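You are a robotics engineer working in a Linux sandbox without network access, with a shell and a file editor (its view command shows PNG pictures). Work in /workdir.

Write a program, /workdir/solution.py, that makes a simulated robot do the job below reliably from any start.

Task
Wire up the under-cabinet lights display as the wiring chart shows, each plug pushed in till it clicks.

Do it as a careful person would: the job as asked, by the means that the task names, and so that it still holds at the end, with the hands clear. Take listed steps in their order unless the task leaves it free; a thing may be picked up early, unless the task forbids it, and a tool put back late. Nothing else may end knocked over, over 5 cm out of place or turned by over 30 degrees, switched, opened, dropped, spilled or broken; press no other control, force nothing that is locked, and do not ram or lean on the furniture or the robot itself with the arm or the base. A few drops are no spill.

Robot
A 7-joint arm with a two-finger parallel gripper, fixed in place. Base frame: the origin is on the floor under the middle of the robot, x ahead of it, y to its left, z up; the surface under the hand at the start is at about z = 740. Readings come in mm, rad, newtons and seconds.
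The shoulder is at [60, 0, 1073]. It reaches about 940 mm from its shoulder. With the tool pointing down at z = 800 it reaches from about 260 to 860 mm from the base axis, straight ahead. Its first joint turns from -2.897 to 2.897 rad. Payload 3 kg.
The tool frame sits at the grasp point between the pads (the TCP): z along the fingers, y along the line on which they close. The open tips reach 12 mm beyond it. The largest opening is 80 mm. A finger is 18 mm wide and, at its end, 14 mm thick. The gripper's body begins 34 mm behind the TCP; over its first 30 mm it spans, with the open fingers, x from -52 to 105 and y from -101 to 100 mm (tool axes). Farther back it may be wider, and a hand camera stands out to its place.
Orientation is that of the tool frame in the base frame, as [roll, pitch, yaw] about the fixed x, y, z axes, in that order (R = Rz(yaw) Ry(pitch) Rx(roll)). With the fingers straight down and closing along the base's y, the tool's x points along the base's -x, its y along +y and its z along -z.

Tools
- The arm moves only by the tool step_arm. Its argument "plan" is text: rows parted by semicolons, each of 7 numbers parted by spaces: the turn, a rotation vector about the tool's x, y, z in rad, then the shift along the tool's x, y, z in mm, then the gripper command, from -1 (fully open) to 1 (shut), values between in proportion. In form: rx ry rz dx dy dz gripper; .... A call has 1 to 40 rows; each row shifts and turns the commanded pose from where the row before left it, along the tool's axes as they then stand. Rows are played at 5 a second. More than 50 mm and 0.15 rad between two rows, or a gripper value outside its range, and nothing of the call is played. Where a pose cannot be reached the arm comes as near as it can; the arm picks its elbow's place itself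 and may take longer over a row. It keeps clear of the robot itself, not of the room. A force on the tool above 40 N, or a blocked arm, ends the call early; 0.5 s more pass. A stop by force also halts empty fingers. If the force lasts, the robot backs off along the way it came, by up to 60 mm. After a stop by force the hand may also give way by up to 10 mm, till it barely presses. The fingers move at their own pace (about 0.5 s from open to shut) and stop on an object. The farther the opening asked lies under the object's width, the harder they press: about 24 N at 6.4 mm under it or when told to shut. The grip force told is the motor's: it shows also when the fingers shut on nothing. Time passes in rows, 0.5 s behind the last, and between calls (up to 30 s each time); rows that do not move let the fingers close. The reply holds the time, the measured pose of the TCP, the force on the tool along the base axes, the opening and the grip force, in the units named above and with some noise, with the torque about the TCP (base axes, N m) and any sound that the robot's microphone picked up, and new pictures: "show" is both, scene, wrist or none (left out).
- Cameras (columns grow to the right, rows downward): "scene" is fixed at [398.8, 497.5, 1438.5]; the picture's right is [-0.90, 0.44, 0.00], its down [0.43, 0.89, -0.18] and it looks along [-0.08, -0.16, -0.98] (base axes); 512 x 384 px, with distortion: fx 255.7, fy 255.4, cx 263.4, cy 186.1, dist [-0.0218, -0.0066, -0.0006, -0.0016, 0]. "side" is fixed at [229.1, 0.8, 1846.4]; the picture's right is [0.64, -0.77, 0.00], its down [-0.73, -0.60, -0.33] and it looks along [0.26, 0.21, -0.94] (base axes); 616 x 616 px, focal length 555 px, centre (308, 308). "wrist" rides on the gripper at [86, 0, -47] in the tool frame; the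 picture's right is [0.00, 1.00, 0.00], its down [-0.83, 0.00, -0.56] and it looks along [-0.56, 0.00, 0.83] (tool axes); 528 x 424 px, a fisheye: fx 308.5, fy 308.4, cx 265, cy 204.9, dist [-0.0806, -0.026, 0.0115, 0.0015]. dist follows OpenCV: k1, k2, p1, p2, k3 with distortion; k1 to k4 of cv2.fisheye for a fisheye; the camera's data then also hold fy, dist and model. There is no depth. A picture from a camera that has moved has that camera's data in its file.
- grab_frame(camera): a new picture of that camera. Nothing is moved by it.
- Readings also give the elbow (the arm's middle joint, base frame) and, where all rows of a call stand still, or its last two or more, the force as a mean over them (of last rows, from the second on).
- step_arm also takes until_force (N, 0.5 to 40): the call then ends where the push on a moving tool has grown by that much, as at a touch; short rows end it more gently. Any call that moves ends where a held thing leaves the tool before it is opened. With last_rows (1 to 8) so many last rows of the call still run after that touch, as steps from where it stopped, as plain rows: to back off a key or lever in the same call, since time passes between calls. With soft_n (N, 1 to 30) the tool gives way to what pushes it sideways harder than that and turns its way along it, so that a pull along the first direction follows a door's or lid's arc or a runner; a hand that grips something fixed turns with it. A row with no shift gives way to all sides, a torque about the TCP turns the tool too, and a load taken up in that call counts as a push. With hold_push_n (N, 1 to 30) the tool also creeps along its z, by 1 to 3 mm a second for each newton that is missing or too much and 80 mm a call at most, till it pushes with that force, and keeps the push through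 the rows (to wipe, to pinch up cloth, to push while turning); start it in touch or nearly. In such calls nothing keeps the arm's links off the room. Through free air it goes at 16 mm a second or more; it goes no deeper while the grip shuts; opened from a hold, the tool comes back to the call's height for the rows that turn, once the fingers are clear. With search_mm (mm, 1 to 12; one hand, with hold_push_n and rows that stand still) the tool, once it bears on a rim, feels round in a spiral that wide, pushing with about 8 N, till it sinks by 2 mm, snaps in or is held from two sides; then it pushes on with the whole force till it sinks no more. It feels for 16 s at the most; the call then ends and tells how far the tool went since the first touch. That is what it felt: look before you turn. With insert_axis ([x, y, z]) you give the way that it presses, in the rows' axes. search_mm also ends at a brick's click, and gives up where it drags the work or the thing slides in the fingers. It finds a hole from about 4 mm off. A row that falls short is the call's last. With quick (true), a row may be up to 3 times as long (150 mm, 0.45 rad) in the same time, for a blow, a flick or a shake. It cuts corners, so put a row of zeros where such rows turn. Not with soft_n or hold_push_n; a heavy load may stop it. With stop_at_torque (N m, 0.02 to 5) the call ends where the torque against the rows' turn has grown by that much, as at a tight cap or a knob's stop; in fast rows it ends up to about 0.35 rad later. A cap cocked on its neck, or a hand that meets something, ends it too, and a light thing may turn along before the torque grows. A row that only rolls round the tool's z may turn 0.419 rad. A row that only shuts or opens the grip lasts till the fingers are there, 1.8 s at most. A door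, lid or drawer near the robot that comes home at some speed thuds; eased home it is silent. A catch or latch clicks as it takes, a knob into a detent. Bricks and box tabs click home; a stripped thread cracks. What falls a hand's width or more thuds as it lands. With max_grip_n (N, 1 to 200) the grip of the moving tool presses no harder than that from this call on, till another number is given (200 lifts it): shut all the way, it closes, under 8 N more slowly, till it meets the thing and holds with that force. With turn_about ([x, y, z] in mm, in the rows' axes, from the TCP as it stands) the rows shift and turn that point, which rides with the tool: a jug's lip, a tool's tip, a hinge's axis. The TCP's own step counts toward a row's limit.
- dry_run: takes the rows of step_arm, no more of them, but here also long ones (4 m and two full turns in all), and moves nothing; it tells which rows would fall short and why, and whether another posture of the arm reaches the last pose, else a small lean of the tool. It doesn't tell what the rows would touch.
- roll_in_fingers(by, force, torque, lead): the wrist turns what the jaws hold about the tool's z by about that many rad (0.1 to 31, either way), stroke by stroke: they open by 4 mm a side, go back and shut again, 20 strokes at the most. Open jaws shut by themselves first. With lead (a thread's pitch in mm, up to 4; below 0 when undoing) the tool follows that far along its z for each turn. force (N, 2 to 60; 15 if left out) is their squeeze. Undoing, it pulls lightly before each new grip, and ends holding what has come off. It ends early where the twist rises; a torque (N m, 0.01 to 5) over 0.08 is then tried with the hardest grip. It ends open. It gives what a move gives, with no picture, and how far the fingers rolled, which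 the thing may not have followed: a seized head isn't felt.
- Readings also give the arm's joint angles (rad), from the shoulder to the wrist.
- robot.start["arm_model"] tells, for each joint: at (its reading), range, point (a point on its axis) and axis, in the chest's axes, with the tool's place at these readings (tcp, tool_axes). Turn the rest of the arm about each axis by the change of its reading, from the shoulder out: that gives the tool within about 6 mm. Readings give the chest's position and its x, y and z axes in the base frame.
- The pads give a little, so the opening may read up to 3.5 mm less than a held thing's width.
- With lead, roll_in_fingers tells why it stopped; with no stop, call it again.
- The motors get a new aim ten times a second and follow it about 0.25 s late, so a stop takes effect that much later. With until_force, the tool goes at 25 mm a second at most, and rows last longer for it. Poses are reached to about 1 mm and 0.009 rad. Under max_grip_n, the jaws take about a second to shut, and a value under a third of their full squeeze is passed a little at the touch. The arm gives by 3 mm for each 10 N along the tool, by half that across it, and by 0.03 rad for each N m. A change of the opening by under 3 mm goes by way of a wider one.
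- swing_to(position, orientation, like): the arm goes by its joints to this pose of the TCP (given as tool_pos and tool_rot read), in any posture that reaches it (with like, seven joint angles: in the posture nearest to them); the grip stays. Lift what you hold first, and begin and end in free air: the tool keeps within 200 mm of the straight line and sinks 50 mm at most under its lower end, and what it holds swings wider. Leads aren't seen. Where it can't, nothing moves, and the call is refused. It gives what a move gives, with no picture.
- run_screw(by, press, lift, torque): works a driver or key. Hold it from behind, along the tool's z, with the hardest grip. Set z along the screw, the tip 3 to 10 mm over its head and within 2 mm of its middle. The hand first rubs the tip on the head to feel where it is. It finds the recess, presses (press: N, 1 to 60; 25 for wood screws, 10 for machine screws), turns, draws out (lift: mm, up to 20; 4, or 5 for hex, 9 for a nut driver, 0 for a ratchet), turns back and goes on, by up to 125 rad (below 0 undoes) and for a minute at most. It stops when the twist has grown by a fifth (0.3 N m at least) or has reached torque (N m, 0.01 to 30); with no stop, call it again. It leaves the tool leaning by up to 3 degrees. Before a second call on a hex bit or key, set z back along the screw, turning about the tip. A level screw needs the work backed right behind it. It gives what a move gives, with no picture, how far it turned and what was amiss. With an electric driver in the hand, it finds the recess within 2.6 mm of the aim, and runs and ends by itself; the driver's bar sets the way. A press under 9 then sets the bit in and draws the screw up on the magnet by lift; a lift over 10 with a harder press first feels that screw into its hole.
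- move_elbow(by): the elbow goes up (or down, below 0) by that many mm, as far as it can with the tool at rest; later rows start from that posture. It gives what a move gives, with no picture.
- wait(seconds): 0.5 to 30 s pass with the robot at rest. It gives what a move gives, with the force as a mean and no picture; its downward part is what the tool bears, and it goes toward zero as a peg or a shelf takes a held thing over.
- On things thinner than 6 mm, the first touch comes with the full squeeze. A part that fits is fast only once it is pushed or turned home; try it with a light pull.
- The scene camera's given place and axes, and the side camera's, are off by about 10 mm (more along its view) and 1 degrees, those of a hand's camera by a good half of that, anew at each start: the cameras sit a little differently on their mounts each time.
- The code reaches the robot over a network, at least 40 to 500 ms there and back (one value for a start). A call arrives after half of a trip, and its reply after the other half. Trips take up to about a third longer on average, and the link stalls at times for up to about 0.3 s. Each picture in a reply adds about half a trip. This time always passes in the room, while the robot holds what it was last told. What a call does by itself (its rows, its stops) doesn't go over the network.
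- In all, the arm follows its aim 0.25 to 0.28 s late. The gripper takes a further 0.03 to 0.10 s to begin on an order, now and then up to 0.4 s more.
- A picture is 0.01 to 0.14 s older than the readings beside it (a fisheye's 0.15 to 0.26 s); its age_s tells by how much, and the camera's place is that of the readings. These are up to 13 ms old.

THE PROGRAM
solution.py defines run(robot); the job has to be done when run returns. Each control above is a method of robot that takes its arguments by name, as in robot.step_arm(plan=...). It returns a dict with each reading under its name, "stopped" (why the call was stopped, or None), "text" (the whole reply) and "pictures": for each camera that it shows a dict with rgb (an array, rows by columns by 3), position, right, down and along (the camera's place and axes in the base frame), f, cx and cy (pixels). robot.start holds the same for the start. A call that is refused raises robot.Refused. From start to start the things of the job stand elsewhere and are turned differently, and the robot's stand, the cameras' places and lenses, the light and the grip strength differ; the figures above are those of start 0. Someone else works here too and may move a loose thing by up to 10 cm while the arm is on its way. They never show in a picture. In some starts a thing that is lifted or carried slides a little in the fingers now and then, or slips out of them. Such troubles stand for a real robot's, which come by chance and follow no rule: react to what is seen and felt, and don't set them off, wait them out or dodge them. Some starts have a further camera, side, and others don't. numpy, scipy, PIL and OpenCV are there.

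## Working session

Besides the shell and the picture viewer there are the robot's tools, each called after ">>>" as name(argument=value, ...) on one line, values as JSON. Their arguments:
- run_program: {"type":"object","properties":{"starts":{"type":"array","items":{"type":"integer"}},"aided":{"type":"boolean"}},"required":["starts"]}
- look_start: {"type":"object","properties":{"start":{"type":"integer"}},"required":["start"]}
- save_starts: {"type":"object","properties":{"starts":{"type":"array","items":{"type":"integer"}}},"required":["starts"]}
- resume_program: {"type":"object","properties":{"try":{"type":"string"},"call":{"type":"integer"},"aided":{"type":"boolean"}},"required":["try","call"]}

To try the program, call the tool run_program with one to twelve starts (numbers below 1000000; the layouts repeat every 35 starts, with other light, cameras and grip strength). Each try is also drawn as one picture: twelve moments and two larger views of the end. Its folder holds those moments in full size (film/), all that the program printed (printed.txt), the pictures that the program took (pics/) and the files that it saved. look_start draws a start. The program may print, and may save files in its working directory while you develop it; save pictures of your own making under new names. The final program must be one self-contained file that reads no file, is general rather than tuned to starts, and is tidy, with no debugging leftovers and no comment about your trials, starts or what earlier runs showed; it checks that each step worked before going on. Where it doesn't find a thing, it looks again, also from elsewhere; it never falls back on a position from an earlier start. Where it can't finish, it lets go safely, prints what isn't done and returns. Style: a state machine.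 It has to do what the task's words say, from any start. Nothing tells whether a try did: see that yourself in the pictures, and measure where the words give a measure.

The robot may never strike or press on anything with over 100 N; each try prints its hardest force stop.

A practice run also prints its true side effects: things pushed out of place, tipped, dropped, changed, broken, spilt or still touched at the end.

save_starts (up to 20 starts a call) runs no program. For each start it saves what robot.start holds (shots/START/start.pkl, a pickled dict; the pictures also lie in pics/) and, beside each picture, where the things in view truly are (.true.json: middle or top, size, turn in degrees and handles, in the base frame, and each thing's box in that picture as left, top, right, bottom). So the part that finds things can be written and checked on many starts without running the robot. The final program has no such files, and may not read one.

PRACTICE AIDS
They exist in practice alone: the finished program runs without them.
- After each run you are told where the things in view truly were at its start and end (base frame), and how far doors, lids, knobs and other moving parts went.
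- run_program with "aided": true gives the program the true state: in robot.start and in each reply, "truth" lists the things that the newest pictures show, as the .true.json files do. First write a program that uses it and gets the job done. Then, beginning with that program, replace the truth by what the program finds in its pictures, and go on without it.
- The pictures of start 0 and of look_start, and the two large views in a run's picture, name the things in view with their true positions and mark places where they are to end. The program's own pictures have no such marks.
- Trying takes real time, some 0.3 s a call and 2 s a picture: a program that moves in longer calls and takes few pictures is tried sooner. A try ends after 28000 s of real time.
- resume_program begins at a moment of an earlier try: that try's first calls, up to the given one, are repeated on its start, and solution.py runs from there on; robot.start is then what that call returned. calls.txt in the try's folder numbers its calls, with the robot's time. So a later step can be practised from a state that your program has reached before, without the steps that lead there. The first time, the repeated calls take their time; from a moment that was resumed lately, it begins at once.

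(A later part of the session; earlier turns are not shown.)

```bash
cd /workdir && cat runs/011*/out.txt | cut -c1-200
```

```text
37 v12 measure_display [2s] [480.5 176.1 740.5] -90.1 mount [-8.  -3.6 -9.6] sh [ 176.6 -420.3  332.5]
41 v13 read_chart [1s] (231.0 153.0 0.0|-14 0) True
54 v15 find_plug [1s] red->4 (523.0 116.1 6.4|149 0) partner (560.2 178.1 6.3|148 0) err (-0.8 -0.5 -0.9|-0 -0)
64 v15 choose_grip [1s] skew 0.30 tilt 0.30 z 13.1 cost 2.5 SHIFT th 4.0 at [576.5  84.2  13.1] to (562.0 105.7 6.4|-173 0)
71 v16 take [0s] w 3.0 inhand (-1.0 0.6 -0.9|1 -0) q [-0.8  0.8  0.1  1.7  0.3  0.8 -2.2]
77 v16 shift [0s] 
85 v17 find_plug [1s] red->4 (562.3 106.2 6.4|-174 0) partner (560.2 180.2 6.3|176 0) err (-0.7 0.1 -0.9|0 -0)
93 v17 choose_grip [0s] skew 0.00 tilt 0.12 z 14.2 cost 0.0
98 v18 take [0s] w 12.4 inhand (-0.7 -0.2 0.1|0 -0) q [-0.7  0.8  0.1  1.7  0.1  0.7 -2.4]
117 v18 carry [0s] w 12.4 inhand (-0.3 0.6 0.3|0 -0) q [-0.3  0.3  0.1  2.8 -0.6 -0.   0.3]
124 v18 push_in [0s] ['(213.1 -14.2 44.5|90 0)', '(517.1 -51.9 8.5|45 -3)']
137 v21 find_plug [1s] red->8 (517.3 -52.0 6.5|44 0) partner None err (-0.0 0.2 2.0|1 -3)
145 v21 choose_grip [1s] skew 0.30 tilt 0.30 z 13.1 cost 3.8 SHIFT th 4.0 at [ 441.2 -101.7   13.1] to (404.7 -87.5 6.5|61 0)
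   ~~ stopped in row 9: the force on the tool passed its limit at 40 N (the readings are from af
152 v22 take [0s] w 2.6 inhand (-2.5 -13.0 1.0|-15 -5) q [-1.4  0.5  0.5  2.5 -2.   0.2  2. ]
160 v22 shift [0s] 
   ~~ dry row 1, 3 (row 1: the arm would meet the robot's body; short by 10.0 mm and 0.052 rad; another posture of the arm reaches the last pose)
   ~~ dry row 3 (row 3: the arm can't take that pose from this posture; short by 6.0 mm and 0.105 rad; another posture of the arm reaches the last pose)
   ~~ dry row 1, 2 (row 1: the arm would meet the robot's body; short by 18.0 mm and 0.07 rad; another posture of the arm reaches the last pose)
   ~~ dry row 1, 3 (row 1: the arm would meet the robot's body; short by 10.0 mm and 0.052 rad; another posture of the arm reaches the last pose)
   ~~ dry row 3 (row 3: the arm can't take that pose from this posture; short by 6.0 mm and 0.105 rad; another posture of the arm reaches the last pose)
   ~~ dry row 1, 2 (row 1: the arm would meet the robot's body; short by 18.0 mm and 0.07 rad; another posture of the arm reaches the last pose)
   ~~ dry row 1, 3 (row 1: the arm would meet the robot's body; short by 10.0 mm and 0.052 rad; another posture of the arm reaches the last pose)
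   ~~ dry row 3 (row 3: the arm can't take that pose from this posture; short by 6.0 mm and 0.105 rad; another posture of the arm reaches the last pose)
   ~~ dry row 1, 2 (row 1: the arm would meet the robot's body; short by 18.0 mm and 0.07 rad; another posture of the arm reaches the last pose)
   ~~ dry row 1, 3 (row 1: the arm would meet the robot's body; short by 10.0 mm and 0.052 rad; another posture of the arm reaches the last pose)
   ~~ dry row 3 (row 3: the arm can't take that pose from this posture; short by 6.0 mm and 0.105 rad; another posture of the arm reaches the last pose)
   ~~ dry row 1, 2 (row 1: the arm would meet the robot's body; short by 18.0 mm and 0.07 rad; another posture of the arm reaches the last pose)
   ~~ SHORT out of reach, approached as far as the arm can: row 3 (row 3: the arm would meet the robot's body; short by 13.0 mm and 0.035 rad)
166 v22 find_plug FAILED red at (347.7 -157.4 78.0|-143 -13) 12.5 ['(213.1 -14.2 44.5|90 0)', '(420.2 -103.0 5.5|34 0)'] [-1.9  0.1  1.1  2.9 -1.7  0.2  1.8]
!! FIND_PLUG: the arm fell short of its aim
172 v22 recover [0s] 
176 v23 find_plug [0s] red->8 (419.6 -103.3 6.6|34 -0) partner None err (0.6 -0.1 -1.0|-0 0)
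182 v23 choose_grip [0s] skew 0.00 tilt -0.00 z 11.0 cost 1.1 SHIFT th 4.0 at [ 383.  -127.7   11. ] to (379.0 -92.2 6.6|54 -0)
186 v24 take FAILED red at (383.7 -127.7 21.0|-146 -0) 16.6 ['(213.1 -14.2 44.5|90 0)', '(420.2 -103.0 5.5|34 0)'] [-0.5  0.3 -0.1  2.8  0.4  0.   0.1]
!! TAKE: the hand met something on its way down
192 v24 recover [0s] 
215 v28 find_plug [2s] yellow->7 (-7.9 -118.3 6.5|36 -0) partner (-50.2 -60.1 6.5|36 -0) err (-0.0 -0.2 -1.0|0 0)
222 v28 choose_grip [0s] skew 0.00 tilt 0.12 z 14.2 cost 0.0
229 v29 take [0s] w 12.3 inhand (-0.0 -0.0 -1.0|0 0) q [ 0.8  0.3 -0.3  2.8 -0.5  0.   2. ]
244 v29 carry [0s] w 12.3 inhand (-0.2 0.5 -0.9|-0 0) q [ 0.1  0.3 -0.4  2.6  1.   0.2 -1.2]
   ~~ stopped in row 3: it sank and bears again, or is held from two sides; the commanded pose i
   ~~ search 5 [6.9, 0.1, 0.7] snap
254 v29 push_in [0s] ['(153.2 -120.3 5.5|145 0)', '(364.1 -14.1 44.5|90 -1)']
267 v32 find_plug [1s] yellow->5 (152.9 -120.1 6.5|145 0) partner None err (-0.4 -0.1 -1.0|-0 -0)
276 v32 choose_grip [0s] skew 0.55 tilt 0.12 z 14.2 cost 3.8
281 v33 take [0s] w 12.1 inhand (3.2 -0.2 0.0|0 2) q [ 2.7 -0.3 -2.8  3.  -0.1 -0.1 -1.5]
292 v33 carry [0s] w 12.1 inhand (3.6 0.2 -0.4|1 2) q [ 1.   0.5 -1.   2.6  1.4  0.4 -1.3]
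299 v33 push_in [0s] ['(258.1 -14.2 43.5|91 2)', '(364.1 -14.1 44.5|90 0)']
   swing [-0.2 -0.1  0.   2.7  0.   0.6 -0.2]
320 v36 find_plug [1s] blue->6 (566.9 -176.2 6.5|-99 0) partner (413.7 -126.5 6.4|-137 -0) err (-0.4 0.3 -0.9|1 -0)
330 v36 choose_grip [0s] skew 0.20 tilt 0.12 z 14.2 cost 0.8
335 v37 take [0s] w 12.4 inhand (0.6 0.4 0.1|0 1) q [-0.3  0.6 -0.5  2.4  0.5  0.4  1.8]
352 v37 carry [0s] w 12.4 inhand (1.0 0.2 0.5|-0 1) q [-0.3  0.3  0.   2.7  0.5  0.  -0.8]
359 v37 push_in [0s] ['(303.1 -14.1 44.5|91 1)', '(396.4 -253.0 -57.5|56 -68)']
431 v49 find_plug FAILED blue at (-259.2 -7.7 187.3|-90 29) 80.0 ['(303.1 -14.1 44.5|91 1)', '(396.4 -253.0 -57.5|56 -68)'] [0.5 0.5 0.2 1.7 0.2 1.3 0.6]
!! FIND_PLUG: found no loose blue plug
436 v49 recover [0s] 
448 v51 find_plug [2s] green->3 (-63.7 146.9 6.4|-16 0) partner (-44.3 216.4 6.3|-15 0) err (0.4 0.6 -0.9|-0 -0)
455 v51 choose_grip [0s] skew 0.20 tilt 0.12 z 14.2 cost 0.6
461 v52 take [0s] w 12.4 inhand (-1.4 -0.0 0.1|-1 1) q [ 0.8  0.8 -0.4  1.9  0.4  0.6  1.9]
481 v52 carry [0s] w 12.4 inhand (-1.1 0.5 -0.5|-0 0) q [ 2.3 -0.4 -2.5  2.7 -1.3  0.2  1. ]
   ~~ stopped in row 3: it sank and bears again, or is held from two sides; the commanded pose i
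   ~~ search 5 [6.6, -0.3, 0.6] snap
490 v52 push_in [0s] ['(-104.9 -46.6 10.5|152 -10)', '(168.1 -14.3 44.5|90 -1)']
513 v55 find_plug [1s] green->2 (-105.7 -47.6 6.6|147 -0) partner None err (-0.2 -1.3 3.9|5 -10)
520 v55 choose_grip [0s] skew 0.37 tilt 0.12 z 17.8 cost 3.0
524 v56 take FAILED green at (-102.0 -48.5 25.6|-12 -7) 29.0 ['(-104.9 -46.6 10.5|152 -10)', '(168.1 -14.3 44.5|90 -1)'] [ 2.6 -0.9 -2.2  2.4 -1.4  0.6  0.2]
!! TAKE: the hand met something on its way down
   swing [-0.2 -0.2  0.   2.7  0.   0.6 -0.2]
535 v56 recover [0s] 
540 v57 find_plug [0s] green->2 (-105.7 -47.6 6.6|147 -0) partner None err (-0.1 -1.3 3.9|5 -10)
548 v57 choose_grip [1s] skew 0.30 tilt -0.00 z 16.8 cost 3.1 SHIFT th 13.0 at [-104.   -48.7   16.8] to (20.4 -122.8 6.6|-127 -0)
552 v58 take FAILED green at (-104.5 -47.4 24.5|-16 0) 27.2 ['(-105.9 -46.6 10.5|153 -10)', '(168.1 -14.3 44.5|90 -1)'] [ 0.3  0.5  0.3  2.4 -0.5  0.3 -0.3]
!! TAKE: the hand met something on its way down
559 v58 recover [0s] 
564 v59 find_plug [0s] green->2 (-105.9 -47.8 6.6|149 -0) partner None err (0.6 -1.0 3.9|4 -10)
571 v59 choose_grip [0s] skew 0.20 tilt 0.04 z 17.2 cost 2.7
576 v60 take FAILED green at (-103.6 -48.8 25.0|-20 -2) 25.1 ['(-105.9 -46.6 10.5|153 -10)', '(168.1 -14.3 44.5|90 -1)'] [ 0.2  0.5  0.4  2.5 -0.6  0.2 -0.2]
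!! TAKE: the hand met something on its way down
583 v60 recover [0s] 
589 v61 find_plug [0s] green->2 (-105.9 -47.7 6.6|150 -0) partner None err (0.5 -0.9 3.9|3 -10)
596 v61 choose_grip [1s] skew -0.30 tilt 0.30 z 13.1 cost 3.2 SHIFT th 4.0 at [-38.9 -86.   13.1] to (-30.1 -84.4 6.6|113 -0)
602 v62 take [0s] w 2.3 inhand (-2.1 14.7 2.9|19 -11) q [-0.   0.6  0.7  2.7  0.7 -0.5 -0.9]
609 v62 shift [0s] 
   ~~ dry row 2 (row 2: the arm can't take that pose from this posture; short by 17.0 mm and 0.087 rad; another posture of the arm reaches the last pose)
782 v81 find_plug FAILED black at (610.2 254.0 193.1|13 29) 80.1 ['(-71.8 -64.6 5.5|-15 0)', '(-96.8 -78.6 5.5|15 0)'] [-1.   1.   0.8  1.3 -1.3  1.  -1.7]
!! FIND_PLUG: found no loose black plug
790 v81 recover [0s] 
800 v83 find_plug [1s] red->8 (424.9 -97.2 6.5|26 0) partner None err (-0.1 -0.8 -0.9|-0 -0)
807 v83 choose_grip [0s] skew 0.55 tilt 0.33 z 15.5 cost 3.0
812 v84 take [0s] w 12.2 inhand (1.7 -0.1 0.0|1 1) q [-2.3 -1.   2.1  2.6  2.1  0.8 -1.4]
821 v84 carry [0s] w 12.6 inhand (1.7 0.5 -0.6|1 0) q [-2.4 -0.9  2.   2.5  1.8  0.9 -1.8]
   ~~ stopped in row 3: it sank and bears again, or is held from two sides; the commanded pose i
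   ~~ search 5 [6.4, 0.3, 1.1] snap
830 v84 push_in [0s] ['(213.1 -14.2 44.5|90 0)', '(430.1 -14.0 44.5|90 -1)']
   swing [-0.2 -0.1  0.   2.7  0.   0.6 -0.2]
908 v96 find_plug FAILED blue at (-260.3 -5.5 190.8|-90 29) 80.0 ['(303.1 -14.1 44.5|91 1)', '(377.4 -253.0 -68.5|51 -73)'] [0.3 0.6 0.5 1.7 0.1 1.3 0.7]
!! FIND_PLUG: found no loose blue plug
914 v96 recover [0s] 
922 v98 find_plug [1s] green->2 (-40.0 -98.2 6.4|146 0) partner None err (0.1 -0.6 -0.9|-0 -0)
928 v98 choose_grip [0s] skew -0.20 tilt 0.12 z 14.2 cost 0.3
934 v99 take [0s] w 12.2 inhand (-0.5 0.3 0.1|0 -0) q [ 0.5  0.4  0.   2.8 -0.2 -0.1 -0. ]
943 v99 carry [0s] w 12.2 inhand (-0.4 0.4 -0.2|1 -1) q [ 0.1  0.2 -0.   2.8 -0.4 -0.   0.5]
   ~~ stopped in row 3: it sank and bears again, or is held from two sides; the commanded pose i
   ~~ search 5 [6.2, -0.5, 0.3] snap
952 v99 push_in [0s] ['(115.1 -14.4 44.5|91 -1)', '(168.1 -14.3 44.5|90 -1)']
1055 v117 find_plug FAILED black at (611.6 249.8 185.7|13 29) 80.1 ['(-71.8 -64.6 5.5|-15 0)', '(-96.8 -78.6 5.5|15 0)'] [-0.6  0.8  0.1  1.3 -0.6  0.7 -1.9]
!! FIND_PLUG: found no loose black plug
1063 v117 recover [0s] 
1130 v128 find_plug FAILED blue at (-261.1 -8.2 189.2|-90 29) 80.1 ['(303.1 -14.1 44.5|91 1)', '(377.4 -253.0 -68.5|51 -73)'] [ 0.2  0.6  0.6  1.7 -0.   1.3  0.8]
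!! FIND_PLUG: found no loose blue plug
1136 v128 recover [0s] 
1145 v130 find_plug [2s] black->1 (-96.5 -76.3 6.6|18 -0) partner (-158.7 -39.9 2.0|160 0) err (-1.0 -2.1 -1.1|-3 0)
1153 v130 choose_grip [0s] skew 0.00 tilt 0.12 z 17.8 cost 2.0
1158 v131 take [0s] w 12.3 inhand (0.2 0.4 -0.1|1 -1) q [ 1.2  0.5 -0.4  2.5  0.3  0.3  1.8]
1168 v131 carry [0s] w 12.2 inhand (-0.5 0.6 -0.5|0 -1) q [ 0.8  0.3 -0.4  2.7  0.6  0.1 -0.1]
   ~~ stopped in row 3: it sank and bears again, or is held from two sides; the commanded pose i
   ~~ search 5 [7.3, -0.4, 1.0] snap
1177 v131 push_in [0s] ['(-46.9 -41.6 5.5|106 0)', '(65.1 -15.4 45.5|91 -2)']
1189 v134 find_plug [1s] black->0 (-48.2 -41.3 6.4|107 0) partner None err (-0.6 -1.2 -0.9|-1 -0)
1194 v134 choose_grip [0s] skew -0.37 tilt 0.33 z 15.5 cost 1.9
1200 v135 take [0s] w 12.3 inhand (2.6 0.1 0.1|-1 1) q [ 1.2  0.6 -0.6  2.7 -0.3 -0.2  1.1]
1208 v135 carry [0s] w 12.3 inhand (2.8 0.1 0.9|-1 1) q [ 1.1  0.4 -0.7  2.8 -0.4 -0.2  0.9]
1215 v135 push_in [0s] ['(1.1 -14.5 44.5|90 1)', '(65.1 -15.4 44.5|91 -2)']
1240 v140 finish [0s] 
!! Not done: still to be plugged in are 1 of the blue lead's plugs.
31 v12 measure_display [2s] [250.8 570.6 740.3] -45.0 mount [  0.   -2.8 -17.2] sh [ 268.8 -538.2  332.7]
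35 v13 read_chart [1s] (349.0 175.0 0.0|1 0) True
44 v15 find_plug [1s] red->4 (608.2 53.4 6.5|-167 0) partner (591.6 123.4 6.4|-167 0) err (0.3 0.2 -0.8|-0 -0)
50 v15 choose_grip [0s] skew 0.00 tilt 0.12 z 14.2 cost 0.0
56 v16 take [0s] w 12.4 inhand (-0.0 0.5 0.2|-1 1) q [ 0.   0.9  0.2  1.5 -0.1  0.8 -2.3]
74 v16 carry [0s] w 12.4 inhand (-0.1 -0.7 -0.1|-0 1) q [ 0.8  0.4  0.   2.4 -0.2  0.2  0.2]
80 v16 push_in [0s] ['(213.4 -15.0 44.7|90 0)', '(348.5 -82.1 5.7|57 0)']
87 v18 find_plug [0s] red->8 (348.2 -81.8 6.5|57 0) partner None err (-0.1 -0.4 -0.8|-0 -0)
92 v18 choose_grip [0s] skew 0.00 tilt 0.12 z 14.2 cost 0.0
98 v19 take [0s] w 12.3 inhand (-0.7 0.1 0.2|1 2) q [ 0.7  0.5 -0.1  2.5 -0.2  0.   0.6]
105 v19 carry [0s] w 12.3 inhand (-0.4 -0.2 0.8|0 1) q [ 0.3  0.5  0.1  2.4 -0.1  0.2 -0.3]
112 v19 push_in [0s] ['(213.4 -15.0 44.7|90 0)', '(430.5 -15.6 43.7|90 2)']
130 v23 find_plug [2s] yellow->7 (-9.4 -130.2 6.5|-25 -0) partner (21.3 -65.0 6.4|-24 0) err (0.2 -0.1 -0.8|-0 0)
137 v23 choose_grip [0s] skew 0.55 tilt 0.12 z 14.2 cost 2.5
142 v24 take [0s] w 12.3 inhand (2.8 -0.3 0.2|0 -1) q [ 1.9  0.6 -0.5  2.3  0.4  0.4  1.8]
155 v24 carry [0s] w 12.3 inhand (2.6 0.0 -0.2|0 -0) q [ 0.8  0.4 -0.2  2.4  0.4  0.2 -0.5]
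160 v24 push_in [0s] ['(115.1 -35.6 5.7|145 0)', '(364.7 -14.9 44.7|90 1)']
171 v27 find_plug [1s] yellow->5 (115.1 -34.9 6.5|145 0) partner None err (-0.4 0.5 -0.8|-0 -0)
176 v27 choose_grip [1s] skew -0.30 tilt -0.00 z 11.0 cost 3.5 SHIFT th 4.0 at [184.9 -89.9  11. ] to (153.5 -70.8 6.5|88 0)
181 v28 take [0s] w 2.8 inhand (0.3 9.1 -0.8|8 -0) q [ 1.1  0.5 -0.1  2.5  0.2  0.2 -0.4]
188 v28 shift [0s] 
192 v29 find_plug [0s] yellow->5 (146.8 -98.0 6.5|124 -0) partner None err (-0.4 0.1 -0.8|-0 0)
196 v29 choose_grip [0s] skew -0.20 tilt 0.12 z 14.2 cost 0.3
201 v30 take [0s] w 12.3 inhand (0.4 -0.0 0.2|0 0) q [ 1.2  0.5 -0.   2.5  0.6  0.1 -0.6]
209 v30 carry [0s] w 12.3 inhand (-0.5 -0.0 0.3|-0 -0) q [ 1.2  0.4 -0.3  2.4  0.6  0.2 -0.4]
215 v30 push_in [0s] ['(258.7 -15.0 44.7|90 0)', '(363.3 -16.3 44.7|87 0)']
226 v33 find_plug [1s] blue->6 (443.8 -190.6 6.5|-134 0) partner (366.3 -150.2 6.4|-136 -0) err (-0.4 1.0 -0.8|0 -0)
234 v33 choose_grip [0s] skew 0.00 tilt 0.12 z 14.2 cost 0.0
239 v34 take [0s] w 12.3 inhand (0.6 0.4 0.2|-1 -1) q [ 0.9  0.4 -0.4  2.6  0.7  0.3 -3.4]
250 v34 carry [0s] w 12.3 inhand (0.4 -0.0 -0.2|0 -1) q [ 1.5  0.5 -0.6  2.4  1.   0.4 -0.8]
257 v34 push_in [0s] ['(303.2 -15.7 44.7|90 -1)', '(340.1 -147.2 5.7|-171 0)']
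267 v37 find_plug [1s] blue->9 (339.5 -146.3 6.4|-172 0) partner None err (-0.5 0.9 -0.8|1 -0)
273 v37 choose_grip [1s] skew 0.00 tilt -0.00 z 11.0 cost 1.7 SHIFT th 4.0 at [ 397.3 -147.9   11. ] to (339.5 -176.3 6.4|-172 0)
279 v38 take [0s] w 2.8 inhand (-0.7 -0.5 -0.8|3 -0) q [ 1.1  0.5 -0.4  2.6  0.9  0.2 -2.1]
284 v38 shift [0s] 
290 v39 find_plug [0s] blue->9 (344.5 -151.7 6.4|163 0) partner None err (-0.7 0.2 -0.8|1 -0)
296 v39 choose_grip [0s] skew 0.00 tilt 0.12 z 17.8 cost 2.5
303 v40 take [0s] w 12.2 inhand (-0.2 -0.5 0.2|-0 -0) q [ 1.3  0.5 -0.5  2.6  1.2  0.4 -2.5]
311 v40 carry [0s] w 12.2 inhand (0.2 0.2 -0.6|1 -0) q [ 1.2  0.7 -0.8  2.2  1.1  0.6 -1.2]
317 v40 push_in [0s] ['(303.9 -15.0 44.7|90 0)', '(496.3 -14.9 44.7|90 0)']
341 v43 find_plug [1s] green->3 (5.6 173.3 6.4|34 0) partner (-34.4 233.1 6.3|34 0) err (-0.1 -1.2 -0.7|0 -0)
345 v43 choose_grip [0s] skew 0.00 tilt 0.12 z 14.2 cost 0.1
351 v44 take [0s] w 11.9 inhand (-0.3 -0.3 0.3|1 1) q [ 1.7  1.4 -0.9  1.1  0.9  1.   1. ]
370 v44 carry [0s] w 11.9 inhand (-0.1 0.6 -0.0|0 1) q [ 1.5  0.5 -0.4  2.4  0.6  0.3 -0.2]
377 v44 push_in [0s] ['(-31.9 -89.4 5.7|143 0)', '(168.2 -15.0 44.7|90 1)']
387 v47 find_plug [1s] green->2 (-32.3 -89.4 6.4|143 0) partner None err (-0.3 -0.3 -0.7|0 -0)
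392 v47 choose_grip [0s] skew -0.20 tilt 0.12 z 14.2 cost 0.3
396 v48 take [0s] w 12.5 inhand (-0.3 -0.1 0.3|-0 -0) q [ 1.6  0.6 -0.2  2.3  0.5  0.2 -0.5]
403 v48 carry [0s] w 12.5 inhand (-0.6 0.5 -0.0|-0 -0) q [ 1.6  0.5 -0.4  2.3  0.6  0.3 -0.1]
410 v48 push_in [0s] ['(114.4 -15.1 44.7|90 0)', '(168.2 -15.0 44.7|90 1)']
421 v51 find_plug [2s] black->0 (3.6 -65.5 6.5|122 0) partner (256.5 -135.1 6.5|44 0) err (-1.7 -0.5 -0.8|-2 -0)
427 v51 choose_grip [0s] skew -0.20 tilt 0.12 z 14.2 cost 2.1
433 v52 take [0s] w 12.2 inhand (-1.6 -0.2 0.2|-0 -1) q [ 1.6  0.6 -0.3  2.3  0.5  0.2 -0.2]
439 v52 carry [0s] w 12.2 inhand (-1.6 0.4 -0.1|0 -1) q [ 1.8  0.6 -0.5  2.2  0.5  0.4  0.2]
446 v52 push_in [0s] ['(1.3 -15.1 44.7|90 1)', '(267.2 -138.0 6.7|30 -2)']
456 v55 find_plug [1s] black->1 (265.8 -136.3 6.6|29 -0) partner None err (0.4 -2.2 0.0|1 -2)
462 v55 choose_grip [0s] skew 0.20 tilt 0.12 z 17.8 cost 2.3
468 v56 take [0s] w 12.3 inhand (-0.3 -0.2 1.0|0 -3) q [ 1.2  0.4 -0.3  2.7  0.3 -0.   0.7]
476 v56 carry [0s] w 12.3 inhand (-0.1 0.3 1.3|-0 -3) q [ 1.5  0.5 -0.2  2.3  0.2  0.3  0.2]
   ~~ stopped in row 3: it sank and bears again, or is held from two sides; the commanded pose i
   ~~ search 5 [4.6, 4.6, 0.2] snap
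484 v56 push_in [0s] ['(1.3 -15.1 44.7|90 1)', '(64.9 -15.1 45.7|90 -2)']
504 v61 finish [0s] 
!! Done: all leads are plugged in as the chart shows.
```

```bash
cd /workdir && ls && ls src dev runs && wc -l src/*.py && cat src/a_head.py
```

```text
dev
pics
runs
shots
solution.py
src
start0
v
dev:
D.pkl
ba0.py
ba1.py
basic.py
cam.py
data.py
exp2.py
exp3.py
exp4.py
exp_collect.py
kin.py
mont.py
show.py
t1.py
t2.py
t3.py
t4.py
t5.py
t6.py
wrap.py
x0.pkl
x1.pkl

runs:
003_start0
004_start0
005_start0
006_start1
006_start13
006_start15
006_start16
006_start27
006_start3
006_start32
006_start33
006_start34
006_start5
006_start6
006_start7
007_start19
007_start2
007_start31
007_start4
008_start19
009_start19
010_start4
011_start19
011_start3

src:
a_head.py
b_display.py
c_chart.py
d_plugs.py
e_arm.py
f_plan.py
g_job.py
  217 src/a_head.py
  119 src/b_display.py
   79 src/c_chart.py
  223 src/d_plugs.py
  161 src/e_arm.py
  194 src/f_plan.py
  442 src/g_job.py
 1435 total
"""Wires the under-cabinet lights display as its wiring chart shows.

Lengths are in mm, angles in rad, forces in N. The display's frame has its origin on the table under
the first socket, x along the row of sockets, y into the display's face and z up.
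"""
import itertools
from collections import Counter
from dataclasses import dataclass
from enum import Enum, auto
from functools import cached_property

import cv2
import numpy as np
from scipy import ndimage
from scipy.optimize import least_squares
from scipy.spatial.transform import Rotation

UP = np.array([0.0, 0.0, 1.0])
TABLE_Z = 740.0
FACING = np.pi / 2      # the heading into the display's face

# The display: sockets, and housings as (from x, to x, dark).
SOCKET_X = np.array([0.0, 64, 114, 168, 213, 258, 303, 364, 430, 496])
SOCKET_Z = 44.0
SOCKET_RING = 7.0
HOUSINGS = [(-35, 35, True), (41, 137, False), (143, 328, True),
            (334, 394, False), (400, 460, False), (466, 526, False)]
DISPLAY_DEPTH, HOUSING_TOP, LIGHT_TOP = 54.0, 78.0, 93.0
DISPLAY_MID = 245.0
DISPLAY_BOXES = [((-35, 0, 0), (330, DISPLAY_DEPTH, 80)), ((330, 0, 0), (526, DISPLAY_DEPTH, LIGHT_TOP)),
                 ((-39, -5, 0), (530, 59, 14)), ((-57, 17, 0), (548, 37, 6))]

# The chart: a leaning board, with its frame's origin in the middle of its lower edge.
CHART_HALF_WIDTH, CHART_DEPTH, CHART_TOP = 210.0, 193.0, 265.0
CHART_SLOPE = np.array([0.0, np.sin(0.52), np.cos(0.52)])
CHART_ROWS = [237.0, 193.0, 149.0, 105.0, 61.0]

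# A plug: its frame is in the middle of the body, with x toward the metal tip.
PLUG_HALF = np.array([14.0, 6.5, 6.5])
PLUG_TIP = 24.0
CABLE_RADIUS = 2.0
HUES = {"red": 0.0, "yellow": 48.0, "green": 138.0, "blue": 222.0}
COLOURS = ["black", *HUES]


# ---------------------------------------------------------------- geometry

def unit(v):
    return v / np.linalg.norm(v, axis=-1, keepdims=True)


def wrap(angle):
    return (angle + np.pi) % (2 * np.pi) - np.pi


def level(heading):
    return np.stack([np.cos(heading), np.sin(heading), np.zeros_like(heading, float)], -1)


def turn(vector):
    return Rotation.from_rotvec(vector).as_matrix()


def grid(origin, a, b, along_a, along_b):
    """Points of a plane as an array of rows (along b) by columns (along a)."""
    s, t = np.meshgrid(along_a, along_b)
    return np.asarray(origin, float) + s[..., None] * np.asarray(a) + t[..., None] * np.asarray(b)


class Pose:
    """A rigid frame: place p and axes R (as columns)."""

    def __init__(self, p=(0, 0, 0), R=None):
        self.p = np.array(p, float)
        self.R = np.eye(3) if R is None else R

    @staticmethod
    def flat(x, y, z, yaw):
        return Pose((x, y, z), turn(UP * yaw))

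    @property
    def yaw(self):
        return np.arctan2(self.R[1, 0], self.R[0, 0])

    def out(self, points):
        return np.asarray(points, float) @ self.R.T + self.p

    def into(self, points):
        return (np.asarray(points, float) - self.p) @ self.R

    def inverse(self):
        return Pose(-self.p @ self.R, self.R.T)

    def shifted(self, by):
        return Pose(self.p + by, self.R)

    def at_height(self, z):
        return Pose((*self.p[:2], z), self.R)

    def turned(self, angle, about):
        """Turned about the upright line through a point."""
        return Pose(about, turn(UP * angle)) * self.shifted(-about)

    def __mul__(self, other):
        return Pose(self.out(other.p), self.R @ other.R)


def box_distance(points, low, high):
    """Distance from an axis-aligned box; below zero inside it."""
    beyond = np.maximum(np.subtract(low, points), np.subtract(points, high))
    return np.linalg.norm(np.maximum(beyond, 0), axis=-1) + np.minimum(beyond.max(-1), 0)


def behind_box(eye, points, low, high):
    """Which points an axis-aligned box hides from the eye."""
    ray = points - eye + 1e-9
    a, b = (np.subtract(low, eye)) / ray, (np.subtract(high, eye)) / ray
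    enter, leave = np.minimum(a, b).max(-1), np.maximum(a, b).min(-1)
    return (enter < leave) & (enter < 1) & (leave > 0)


def hand(p, heading, tilt=0.0, roll=0.0):
    """A tool pose with the fingers down and the camera looking toward the heading.

    A tilt above zero swings the fingertips toward the heading.
    """
    ahead = level(heading)
    z = ahead * np.sin(tilt) - UP * np.cos(tilt)
    x = -ahead * np.cos(tilt) - UP * np.sin(tilt)
    return Pose(p, turn(ahead * roll) @ np.column_stack([x, np.cross(z, x), z]))


def heading_of(tool):
    return np.arctan2(-tool.R[0, 1], tool.R[1, 1])


def apart(a, b):
    """Distance of points as seen from above."""
    return np.linalg.norm(np.asarray(a)[..., :2] - np.asarray(b)[..., :2], axis=-1)


# ---------------------------------------------------------------- pictures

class View:
    """A picture with its lens and the camera's pose."""

    def __init__(self, picture, frame=None, mount=None, tool=None, width=80.0):
        self.picture = picture
        self.tool, self.width = tool, width
        self.rgb = np.asarray(picture["rgb"], np.float32)
        axes = np.column_stack([picture["right"], picture["down"], picture["along"]])
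        self.given = Pose(picture["position"], Rotation.from_matrix(axes).as_matrix())
        self.focal = np.array([picture["f"], picture.get("fy", picture["f"])])
        self.centre = np.array([picture["cx"], picture["cy"]])
        self.fisheye = picture.get("model") == "fisheye"
        self.dist = np.array(picture.get("dist", np.zeros(5)), float)
        self.place(frame or Pose(), mount or Pose())

    def place(self, frame, mount):
        """Expresses the camera in a frame, with a correction for how it sits on its mount."""
        self.pose = frame.inverse() * self.given * mount

    def project(self, points):
        q = self.pose.into(points)
        k = self.dist
        if self.fisheye:
            r = np.hypot(q[..., 0], q[..., 1]) + 1e-9
            t = np.arctan2(r, q[..., 2])
            t2 = np.minimum(t * t, 2.0)
            xy = q[..., :2] * (t * (1 + t2 * (k[0] + t2 * (k[1] + t2 * (k[2] + t2 * k[3])))) / r)[..., None]
        else:
            a, b = (q[..., i] / np.maximum(q[..., 2], 1e-3) for i in (0, 1))
            r2 = np.minimum(a * a + b * b, 3.0)
            g = 1 + r2 * (k[0] + r2 * (k[1] + r2 * k[4]))
            xy = np.stack([a * g, b * g], -1)
        return xy * self.focal + self.centre

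    def inside(self, pixels):
        height, width = self.rgb.shape[:2]
        ok = ((pixels >= 1) & (pixels <= (width - 2, height - 2))).all(-1)
        if self.fisheye:
            ok &= np.linalg.norm(pixels - self.centre, axis=-1) < 0.88 * self.focal[0]
        return ok

    def sample(self, points, image=None):
        """The picture's values at a 2-D array of points, and which of them are in view."""
        pixels = np.clip(self.project(points), -1e4, 1e4).astype(np.float32)
        values = cv2.remap(self.rgb if image is None else image, pixels[..., 0], pixels[..., 1],
                           cv2.INTER_LINEAR, borderMode=cv2.BORDER_REPLICATE)
        return values, self.inside(pixels)

    def behind_hand(self, points):
        """Which points the fingers or the gripper's body hide."""
        eye, points = self.tool.into(self.pose.p), self.tool.into(points)
        hidden = behind_box(eye, points, (-60, -110, -110), (26, 110, -31))
        for side in (np.array([1, 1, 1]), np.array([1, -1, 1])):
            gap = self.width / 2
            hidden |= behind_box(eye * side, points * side, (-10, gap - 1.2, -9), (10, gap + 15.5, 13.2))
            hidden |= behind_box(eye * side, points * side, (-12, gap + 2, -35), (12, gap + 29, -3))
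        return hidden

    @cached_property
    def paint(self):
        """For each lead colour, an image of how much of each pixel has that colour (0 to 1)."""
        rgb = cv2.GaussianBlur(self.rgb, (0, 0), 0.6) + 4
        value = rgb.max(-1)
        plain = (rgb.min(-1) > 0.72 * value) & (value > 0.7 * np.median(value))
        white = np.median(rgb[plain] / value[plain, None], axis=0) if plain.any() else np.ones(3)
        hue, saturation, value = cv2.split(cv2.cvtColor((rgb / white).astype(np.float32), cv2.COLOR_RGB2HSV))
        size = int(np.clip(26 * self.focal[0] / max(self.pose.p[2], 1), 15, 91)) | 1
        ground = cv2.blur(cv2.morphologyEx(value, cv2.MORPH_CLOSE, np.ones((size, size))), (size, size))
        vivid = np.clip((saturation - 0.2) / 0.26, 0, 1)
        paint = {colour: vivid * np.clip((26 - abs((hue - mid + 180) % 360 - 180)) / 6, 0, 1)
                 for colour, mid in HUES.items()}
        paint["yellow"] *= np.clip((saturation - 0.28) / 0.2, 0, 1) * np.clip((value / ground - 0.3) / 0.1, 0, 1)
        paint["black"] = np.clip((0.6 - value / ground) / 0.24, 0, 1) * np.clip((0.42 - saturation) / 0.12, 0, 1)
        return {colour: image.astype(np.float32) for colour, image in paint.items()}
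```

```bash
cd /workdir && cat src/d_plugs.py
```

```text
# ---------------------------------------------------------------- what stands in the way

def box_shell(low, high, spacing=8.0):
    """Points on the faces of an axis-aligned box."""
    axes = [np.linspace(a, b, int(np.ceil((b - a) / spacing)) + 1) for a, b in zip(low, high)]
    points = np.stack(np.meshgrid(*axes), -1).reshape(-1, 3)
    return points[box_distance(points, low, high) > -1e-6]


def hand_shell():
    """Points on the gripper's body, its camera and the wrist, in the tool's frame."""
    body = box_shell((-20, -102, -100), (20, 102, -34))
    body[:, 0] *= 1 + (-34 - body[:, 2]) / 120
    wrist = [(radius * np.cos(a), radius * np.sin(a), z) for a in np.arange(0, 6.28, 0.3)
             for z, radius in ((-110, 55), (-140, 60), (-175, 70), (-210, 75), (-250, 75), (-290, 70), (-290, 25))]
    return np.vstack([body, box_shell((-52, -24, -90), (-28, 24, -49)), box_shell((72, -18, -85), (108, 18, -40)),
                      box_shell((-32, -95, -135), (32, 0, -100), 16), wrist])


HAND_SHELL = hand_shell()
FINGER_SHELL = np.vstack([box_shell((-9, 0, -8), (9, 14, 12), 5), box_shell((-11, 8, -34), (11, 27, -14))])


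class Room:
    """The display, the plugs in it, the chart and the fixed cameras, in the display's frame."""

    CAMERA_RADIUS = 55.0

    def __init__(self, cameras):
        self.cameras = cameras
        self.chart = Pose((DISPLAY_MID, DISPLAY_DEPTH + 20, 0))     # until it is seen: as near as it could stand
        self.filled = set()

    def boxes(self):
        return DISPLAY_BOXES + [((SOCKET_X[s] - 8, -38, SOCKET_Z - 8), (SOCKET_X[s] + 8, 0, SOCKET_Z + 7))
                                for s in self.filled]

    def distance(self, points):
        q = self.chart.into(points)
        chart = np.maximum(box_distance(q, (-CHART_HALF_WIDTH, 0, 0), (CHART_HALF_WIDTH, CHART_DEPTH, CHART_TOP)),
                           q @ np.cross((1, 0, 0), CHART_SLOPE))
        return np.min([box_distance(points, *box) for box in self.boxes()] + [chart - 8]
                      + [np.linalg.norm(points - camera, axis=-1) - self.CAMERA_RADIUS for camera in self.cameras], 0)

    def clearance(self, tool, opening):
        """The hand's least distance from all of these."""
        finger = FINGER_SHELL + (0, opening / 2, 0)
        points = tool.out(np.vstack([HAND_SHELL, finger, finger * (1, -1, 1)]))
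        rough = self.distance(points[::7]).min()
        return rough if rough > 45 else self.distance(points).min()

    def hidden(self, view, points):
        """Which points the hand, the display or the chart hide in a view."""
        eye = view.pose.p
        hidden = view.behind_hand(points)
        for low, high in self.boxes():
            hidden |= behind_box(eye, points, np.subtract(low, 1.5), np.add(high, 1.5))
        normal = np.cross((1, 0, 0), CHART_SLOPE)
        board = self.chart * Pose((0, 0, 0), np.column_stack([(1, 0, 0), CHART_SLOPE, normal]))
        return hidden | behind_box(board.into(eye), board.into(points), (-CHART_HALF_WIDTH - 3, 0, -6),
                                   (CHART_HALF_WIDTH + 3, CHART_TOP / CHART_SLOPE[2] + 3, 2))


# ---------------------------------------------------------------- finding plugs and cables

def round_section(x, radius):
    angles = np.arange(12) * np.pi / 6
    return np.column_stack([np.full(12, x), radius * np.cos(angles), radius * np.sin(angles)])


PLUG_PARTS = [      # convex parts that have the lead's colour: body, sleeve and the start of the cable
    np.array([(PLUG_HALF - 1.3 * (1 - keep)) * signs
              for keep in np.eye(3) for signs in itertools.product((-1, 1), repeat=3)]),
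    np.vstack([round_section(-13, 4.6), round_section(-24, 3.0)]),
    np.vstack([round_section(-23, CABLE_RADIUS), round_section(-32, CABLE_RADIUS)])]


def plug_pose(x, y, z, yaw, pitch=0.0):
    return Pose((x, y, z), turn(UP * yaw) @ turn((0, -pitch, 0)))


def seated_pose(socket, out=0.0):
    return plug_pose(SOCKET_X[socket], -PLUG_HALF[0] - out, SOCKET_Z, FACING)


def outline_distance(corners, pixels):
    """Signed distance of pixels from the convex outline of projected corners."""
    hull = corners[cv2.convexHull(corners.astype(np.float32), returnPoints=False)[:, 0]]
    edges = np.roll(hull, -1, 0) - hull + 1e-12
    normals = unit(edges[:, ::-1] * (1, -1))
    return (pixels @ normals.T - (hull * normals).sum(1)).max(1)


class Outline:
    """The pixels around a plug in one view, to compare with the plug's outline in trial poses."""

    def __init__(self, view, colour, plug, margin=5.0):
        self.view = view
        toward = unit(plug.p - view.pose.p)
        across = unit(np.cross(toward, plug.R[:, 0]))
        span = np.arange(-40, 40.1, 0.7)
        points = grid(plug.p, across, np.cross(toward, across), span, span)
        paint, usable = view.sample(points, view.paint[colour])
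        other = sum(view.sample(points, view.paint[c])[0] for c in HUES if c != colour)
        usable &= ~view.behind_hand(points) & (ndimage.maximum_filter(other, 3) < 0.5)
        if colour == "black":
            for box in DISPLAY_BOXES[:2]:
                usable &= ~behind_box(view.pose.p, 3 * points - 2 * view.pose.p, *box)
        self.pixels = view.project(points).reshape(-1, 2)
        self.scale = view.focal[0] / np.linalg.norm(plug.p - view.pose.p)
        near = self.distances(plug)[:2].min(0) < margin * self.scale
        chosen = near & usable.ravel()
        self.visible = chosen.sum() / max(near.sum(), 1)
        self.pixels, self.paint = self.pixels[chosen], paint.ravel()[chosen]

    def distances(self, plug):
        return np.array([outline_distance(self.view.project(plug.out(part)), self.pixels) for part in PLUG_PARTS])

    def cover(self, plug, softness=0.0):
        return 0.5 - 0.5 * np.tanh(self.distances(plug).min(0) / (1.0 + softness * self.scale))

    def overlap(self, plug):
        """Shared over joint area of the outline and the paint."""
        cover = self.cover(plug)
        return np.minimum(cover, self.paint).sum() / (np.maximum(cover, self.paint).sum() + 1e-6)


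def fit_plug(views, colour, guess):
    """Fits a plug to its outlines; with one view it is taken to lie flat. Returns the worst overlap and the pose."""
    x = np.array([*guess.p[:2], PLUG_HALF[2], guess.yaw, 0.0])
    flatness = 4.0 if len(views) == 1 else 0.5
    outlines = []
    for margin, softness in ((7.0, 1.2), (4.0, 0.0)):
        outlines = [Outline(view, colour, plug_pose(*x), margin) for view in views]
        if min(outline.visible for outline in outlines) < 0.45:
            return 0.0, guess

        def errors(trial):
            off = [outline.cover(plug_pose(*trial), softness) - outline.paint for outline in outlines]
            return np.concatenate(off + [flatness * np.array([trial[2] - PLUG_HALF[2], 30 * trial[4]])])

        x = least_squares(errors, x, x_scale=(1, 1, 1, 0.05, 0.05), max_nfev=12, ftol=1e-3).x
    return min(outline.overlap(plug_pose(*x)) for outline in outlines), plug_pose(*x)


def standing_out(view, colour, socket):
    """How far the plug in a socket stands out from its seat, or None if there is no such plug."""
    outline = Outline(view, colour, seated_pose(socket, 3.0), margin=6.0)
    overlap, out = max((outline.overlap(seated_pose(socket, out).shifted((side, 0, 0))), out)
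                       for out in np.arange(-2, 10.1, 0.5) for side in (-1, 0, 1))
    return out if overlap > 0.62 else None


class TopView:
    """A view redrawn as a map of the table, with the paint of each colour."""

    CELL = 1.5
    HEIGHT = 5.0

    def __init__(self, view, room):
        self.view = view
        reach = 1.2 * view.pose.p[2]
        self.xs, self.ys = (np.arange(mid - reach, mid + reach, self.CELL) for mid in view.pose.p[:2])
        self.points = grid((0, 0, self.HEIGHT), (1, 0, 0), (0, 1, 0), self.xs, self.ys)
        rgb, seen = view.sample(self.points)
        seen &= apart(self.points, view.pose.p) < reach
        seen[seen] = ~room.hidden(view, self.points[seen])
        light = ndimage.grey_closing(rgb.min(-1) * seen, int(32 / self.CELL))
        self.table = (seen & (light > 0.38 * np.percentile(light[seen], 80))).astype(np.float32)
        self.paint = {colour: view.sample(self.points, image)[0] * self.table for colour, image in view.paint.items()}
        coloured = sum(self.paint[colour] for colour in HUES) > 0.5
        shadow = ndimage.distance_transform_edt(~ndimage.binary_opening(coloured, np.ones((5, 5)))) < 13 / self.CELL
        self.lines = dict(self.paint, black=self.paint["black"] * ~shadow)

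    def lookup(self, image, points):
        return ndimage.map_coordinates(image, [(points[..., 1] - self.ys[0]) / self.CELL,
                                               (points[..., 0] - self.xs[0]) / self.CELL], order=1)

    def others(self, colour):
        """The paint of all other leads."""
        return np.max([image for c, image in self.lines.items() if c != colour], axis=0)

    def bulk(self, paint):
        """Above 0.5 on a plug's body, below it on a cable."""
        return ndimage.gaussian_filter(paint, 5.0 / self.CELL)

    def plugs(self, colour, least_overlap):
        """Plugs of a colour that lie on the table, the best fit first."""
        paint = self.paint[colour]
        bulk = self.bulk(paint)
        peaks = (bulk > 0.48) & (bulk == ndimage.maximum_filter(bulk, int(15 / self.CELL)))
        inner = [(x, y, 0) for x in (-11, -5, 5, 11) for y in (-3, 3)] + [(-19, 0, 0), (-23, 0, 0), (-28, 0, 0)]
        outer = [(21, 0, 0), (26, 0, 0)] + [(x, y, 0) for x in (-8, 8) for y in (-12, 12)]
        weights = np.r_[np.ones(len(inner)), -np.ones(len(outer))]
        yaws = np.arange(0, 2 * np.pi, 0.13)
        turned = np.array([np.array(inner + outer) @ turn(UP * yaw).T for yaw in yaws])
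        fits = []
        for place in self.points[peaks][np.argsort(-bulk[peaks])[:6]]:
            yaw = yaws[(self.lookup(paint, place + turned) @ weights).argmax()]
            fits += [fit_plug([self.view], colour, plug_pose(*place, yaw + flip)) for flip in (0, np.pi)]
        found = []
        for overlap, plug in sorted(fits, key=lambda fit: -fit[0]):
            if overlap > least_overlap and all(apart(plug.p, better.p) > 12 for better in found):
                if len(self.cable(colour, plug)) >= 3:
                    found.append(plug)
        return found

    def cable(self, colour, plug, step=5.0):
        """Frames along the cable behind a plug, each with its x toward the plug."""
        paint = ndimage.gaussian_filter(self.paint[colour], 0.7)
        point, heading, frames = plug.out((-PLUG_TIP, 0, 0)), plug.yaw, []
        bends = np.linspace(-0.45, 0.45, 19)
        for _ in range(int(260 / step)):
            ahead = point - level(heading + bends)[:, None] * np.array([3.0, 6, 9, 12, 15])[:, None]
            score = self.lookup(paint, ahead) @ (0.25, 0.25, 0.2, 0.15, 0.15) - 0.2 * abs(bends)
            if score.max() < 0.12:
                break
            heading = heading + bends[score.argmax()]
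            point = point - step * level(heading)
            frames.append(Pose.flat(*point[:2], CABLE_RADIUS, heading))
        return frames
```

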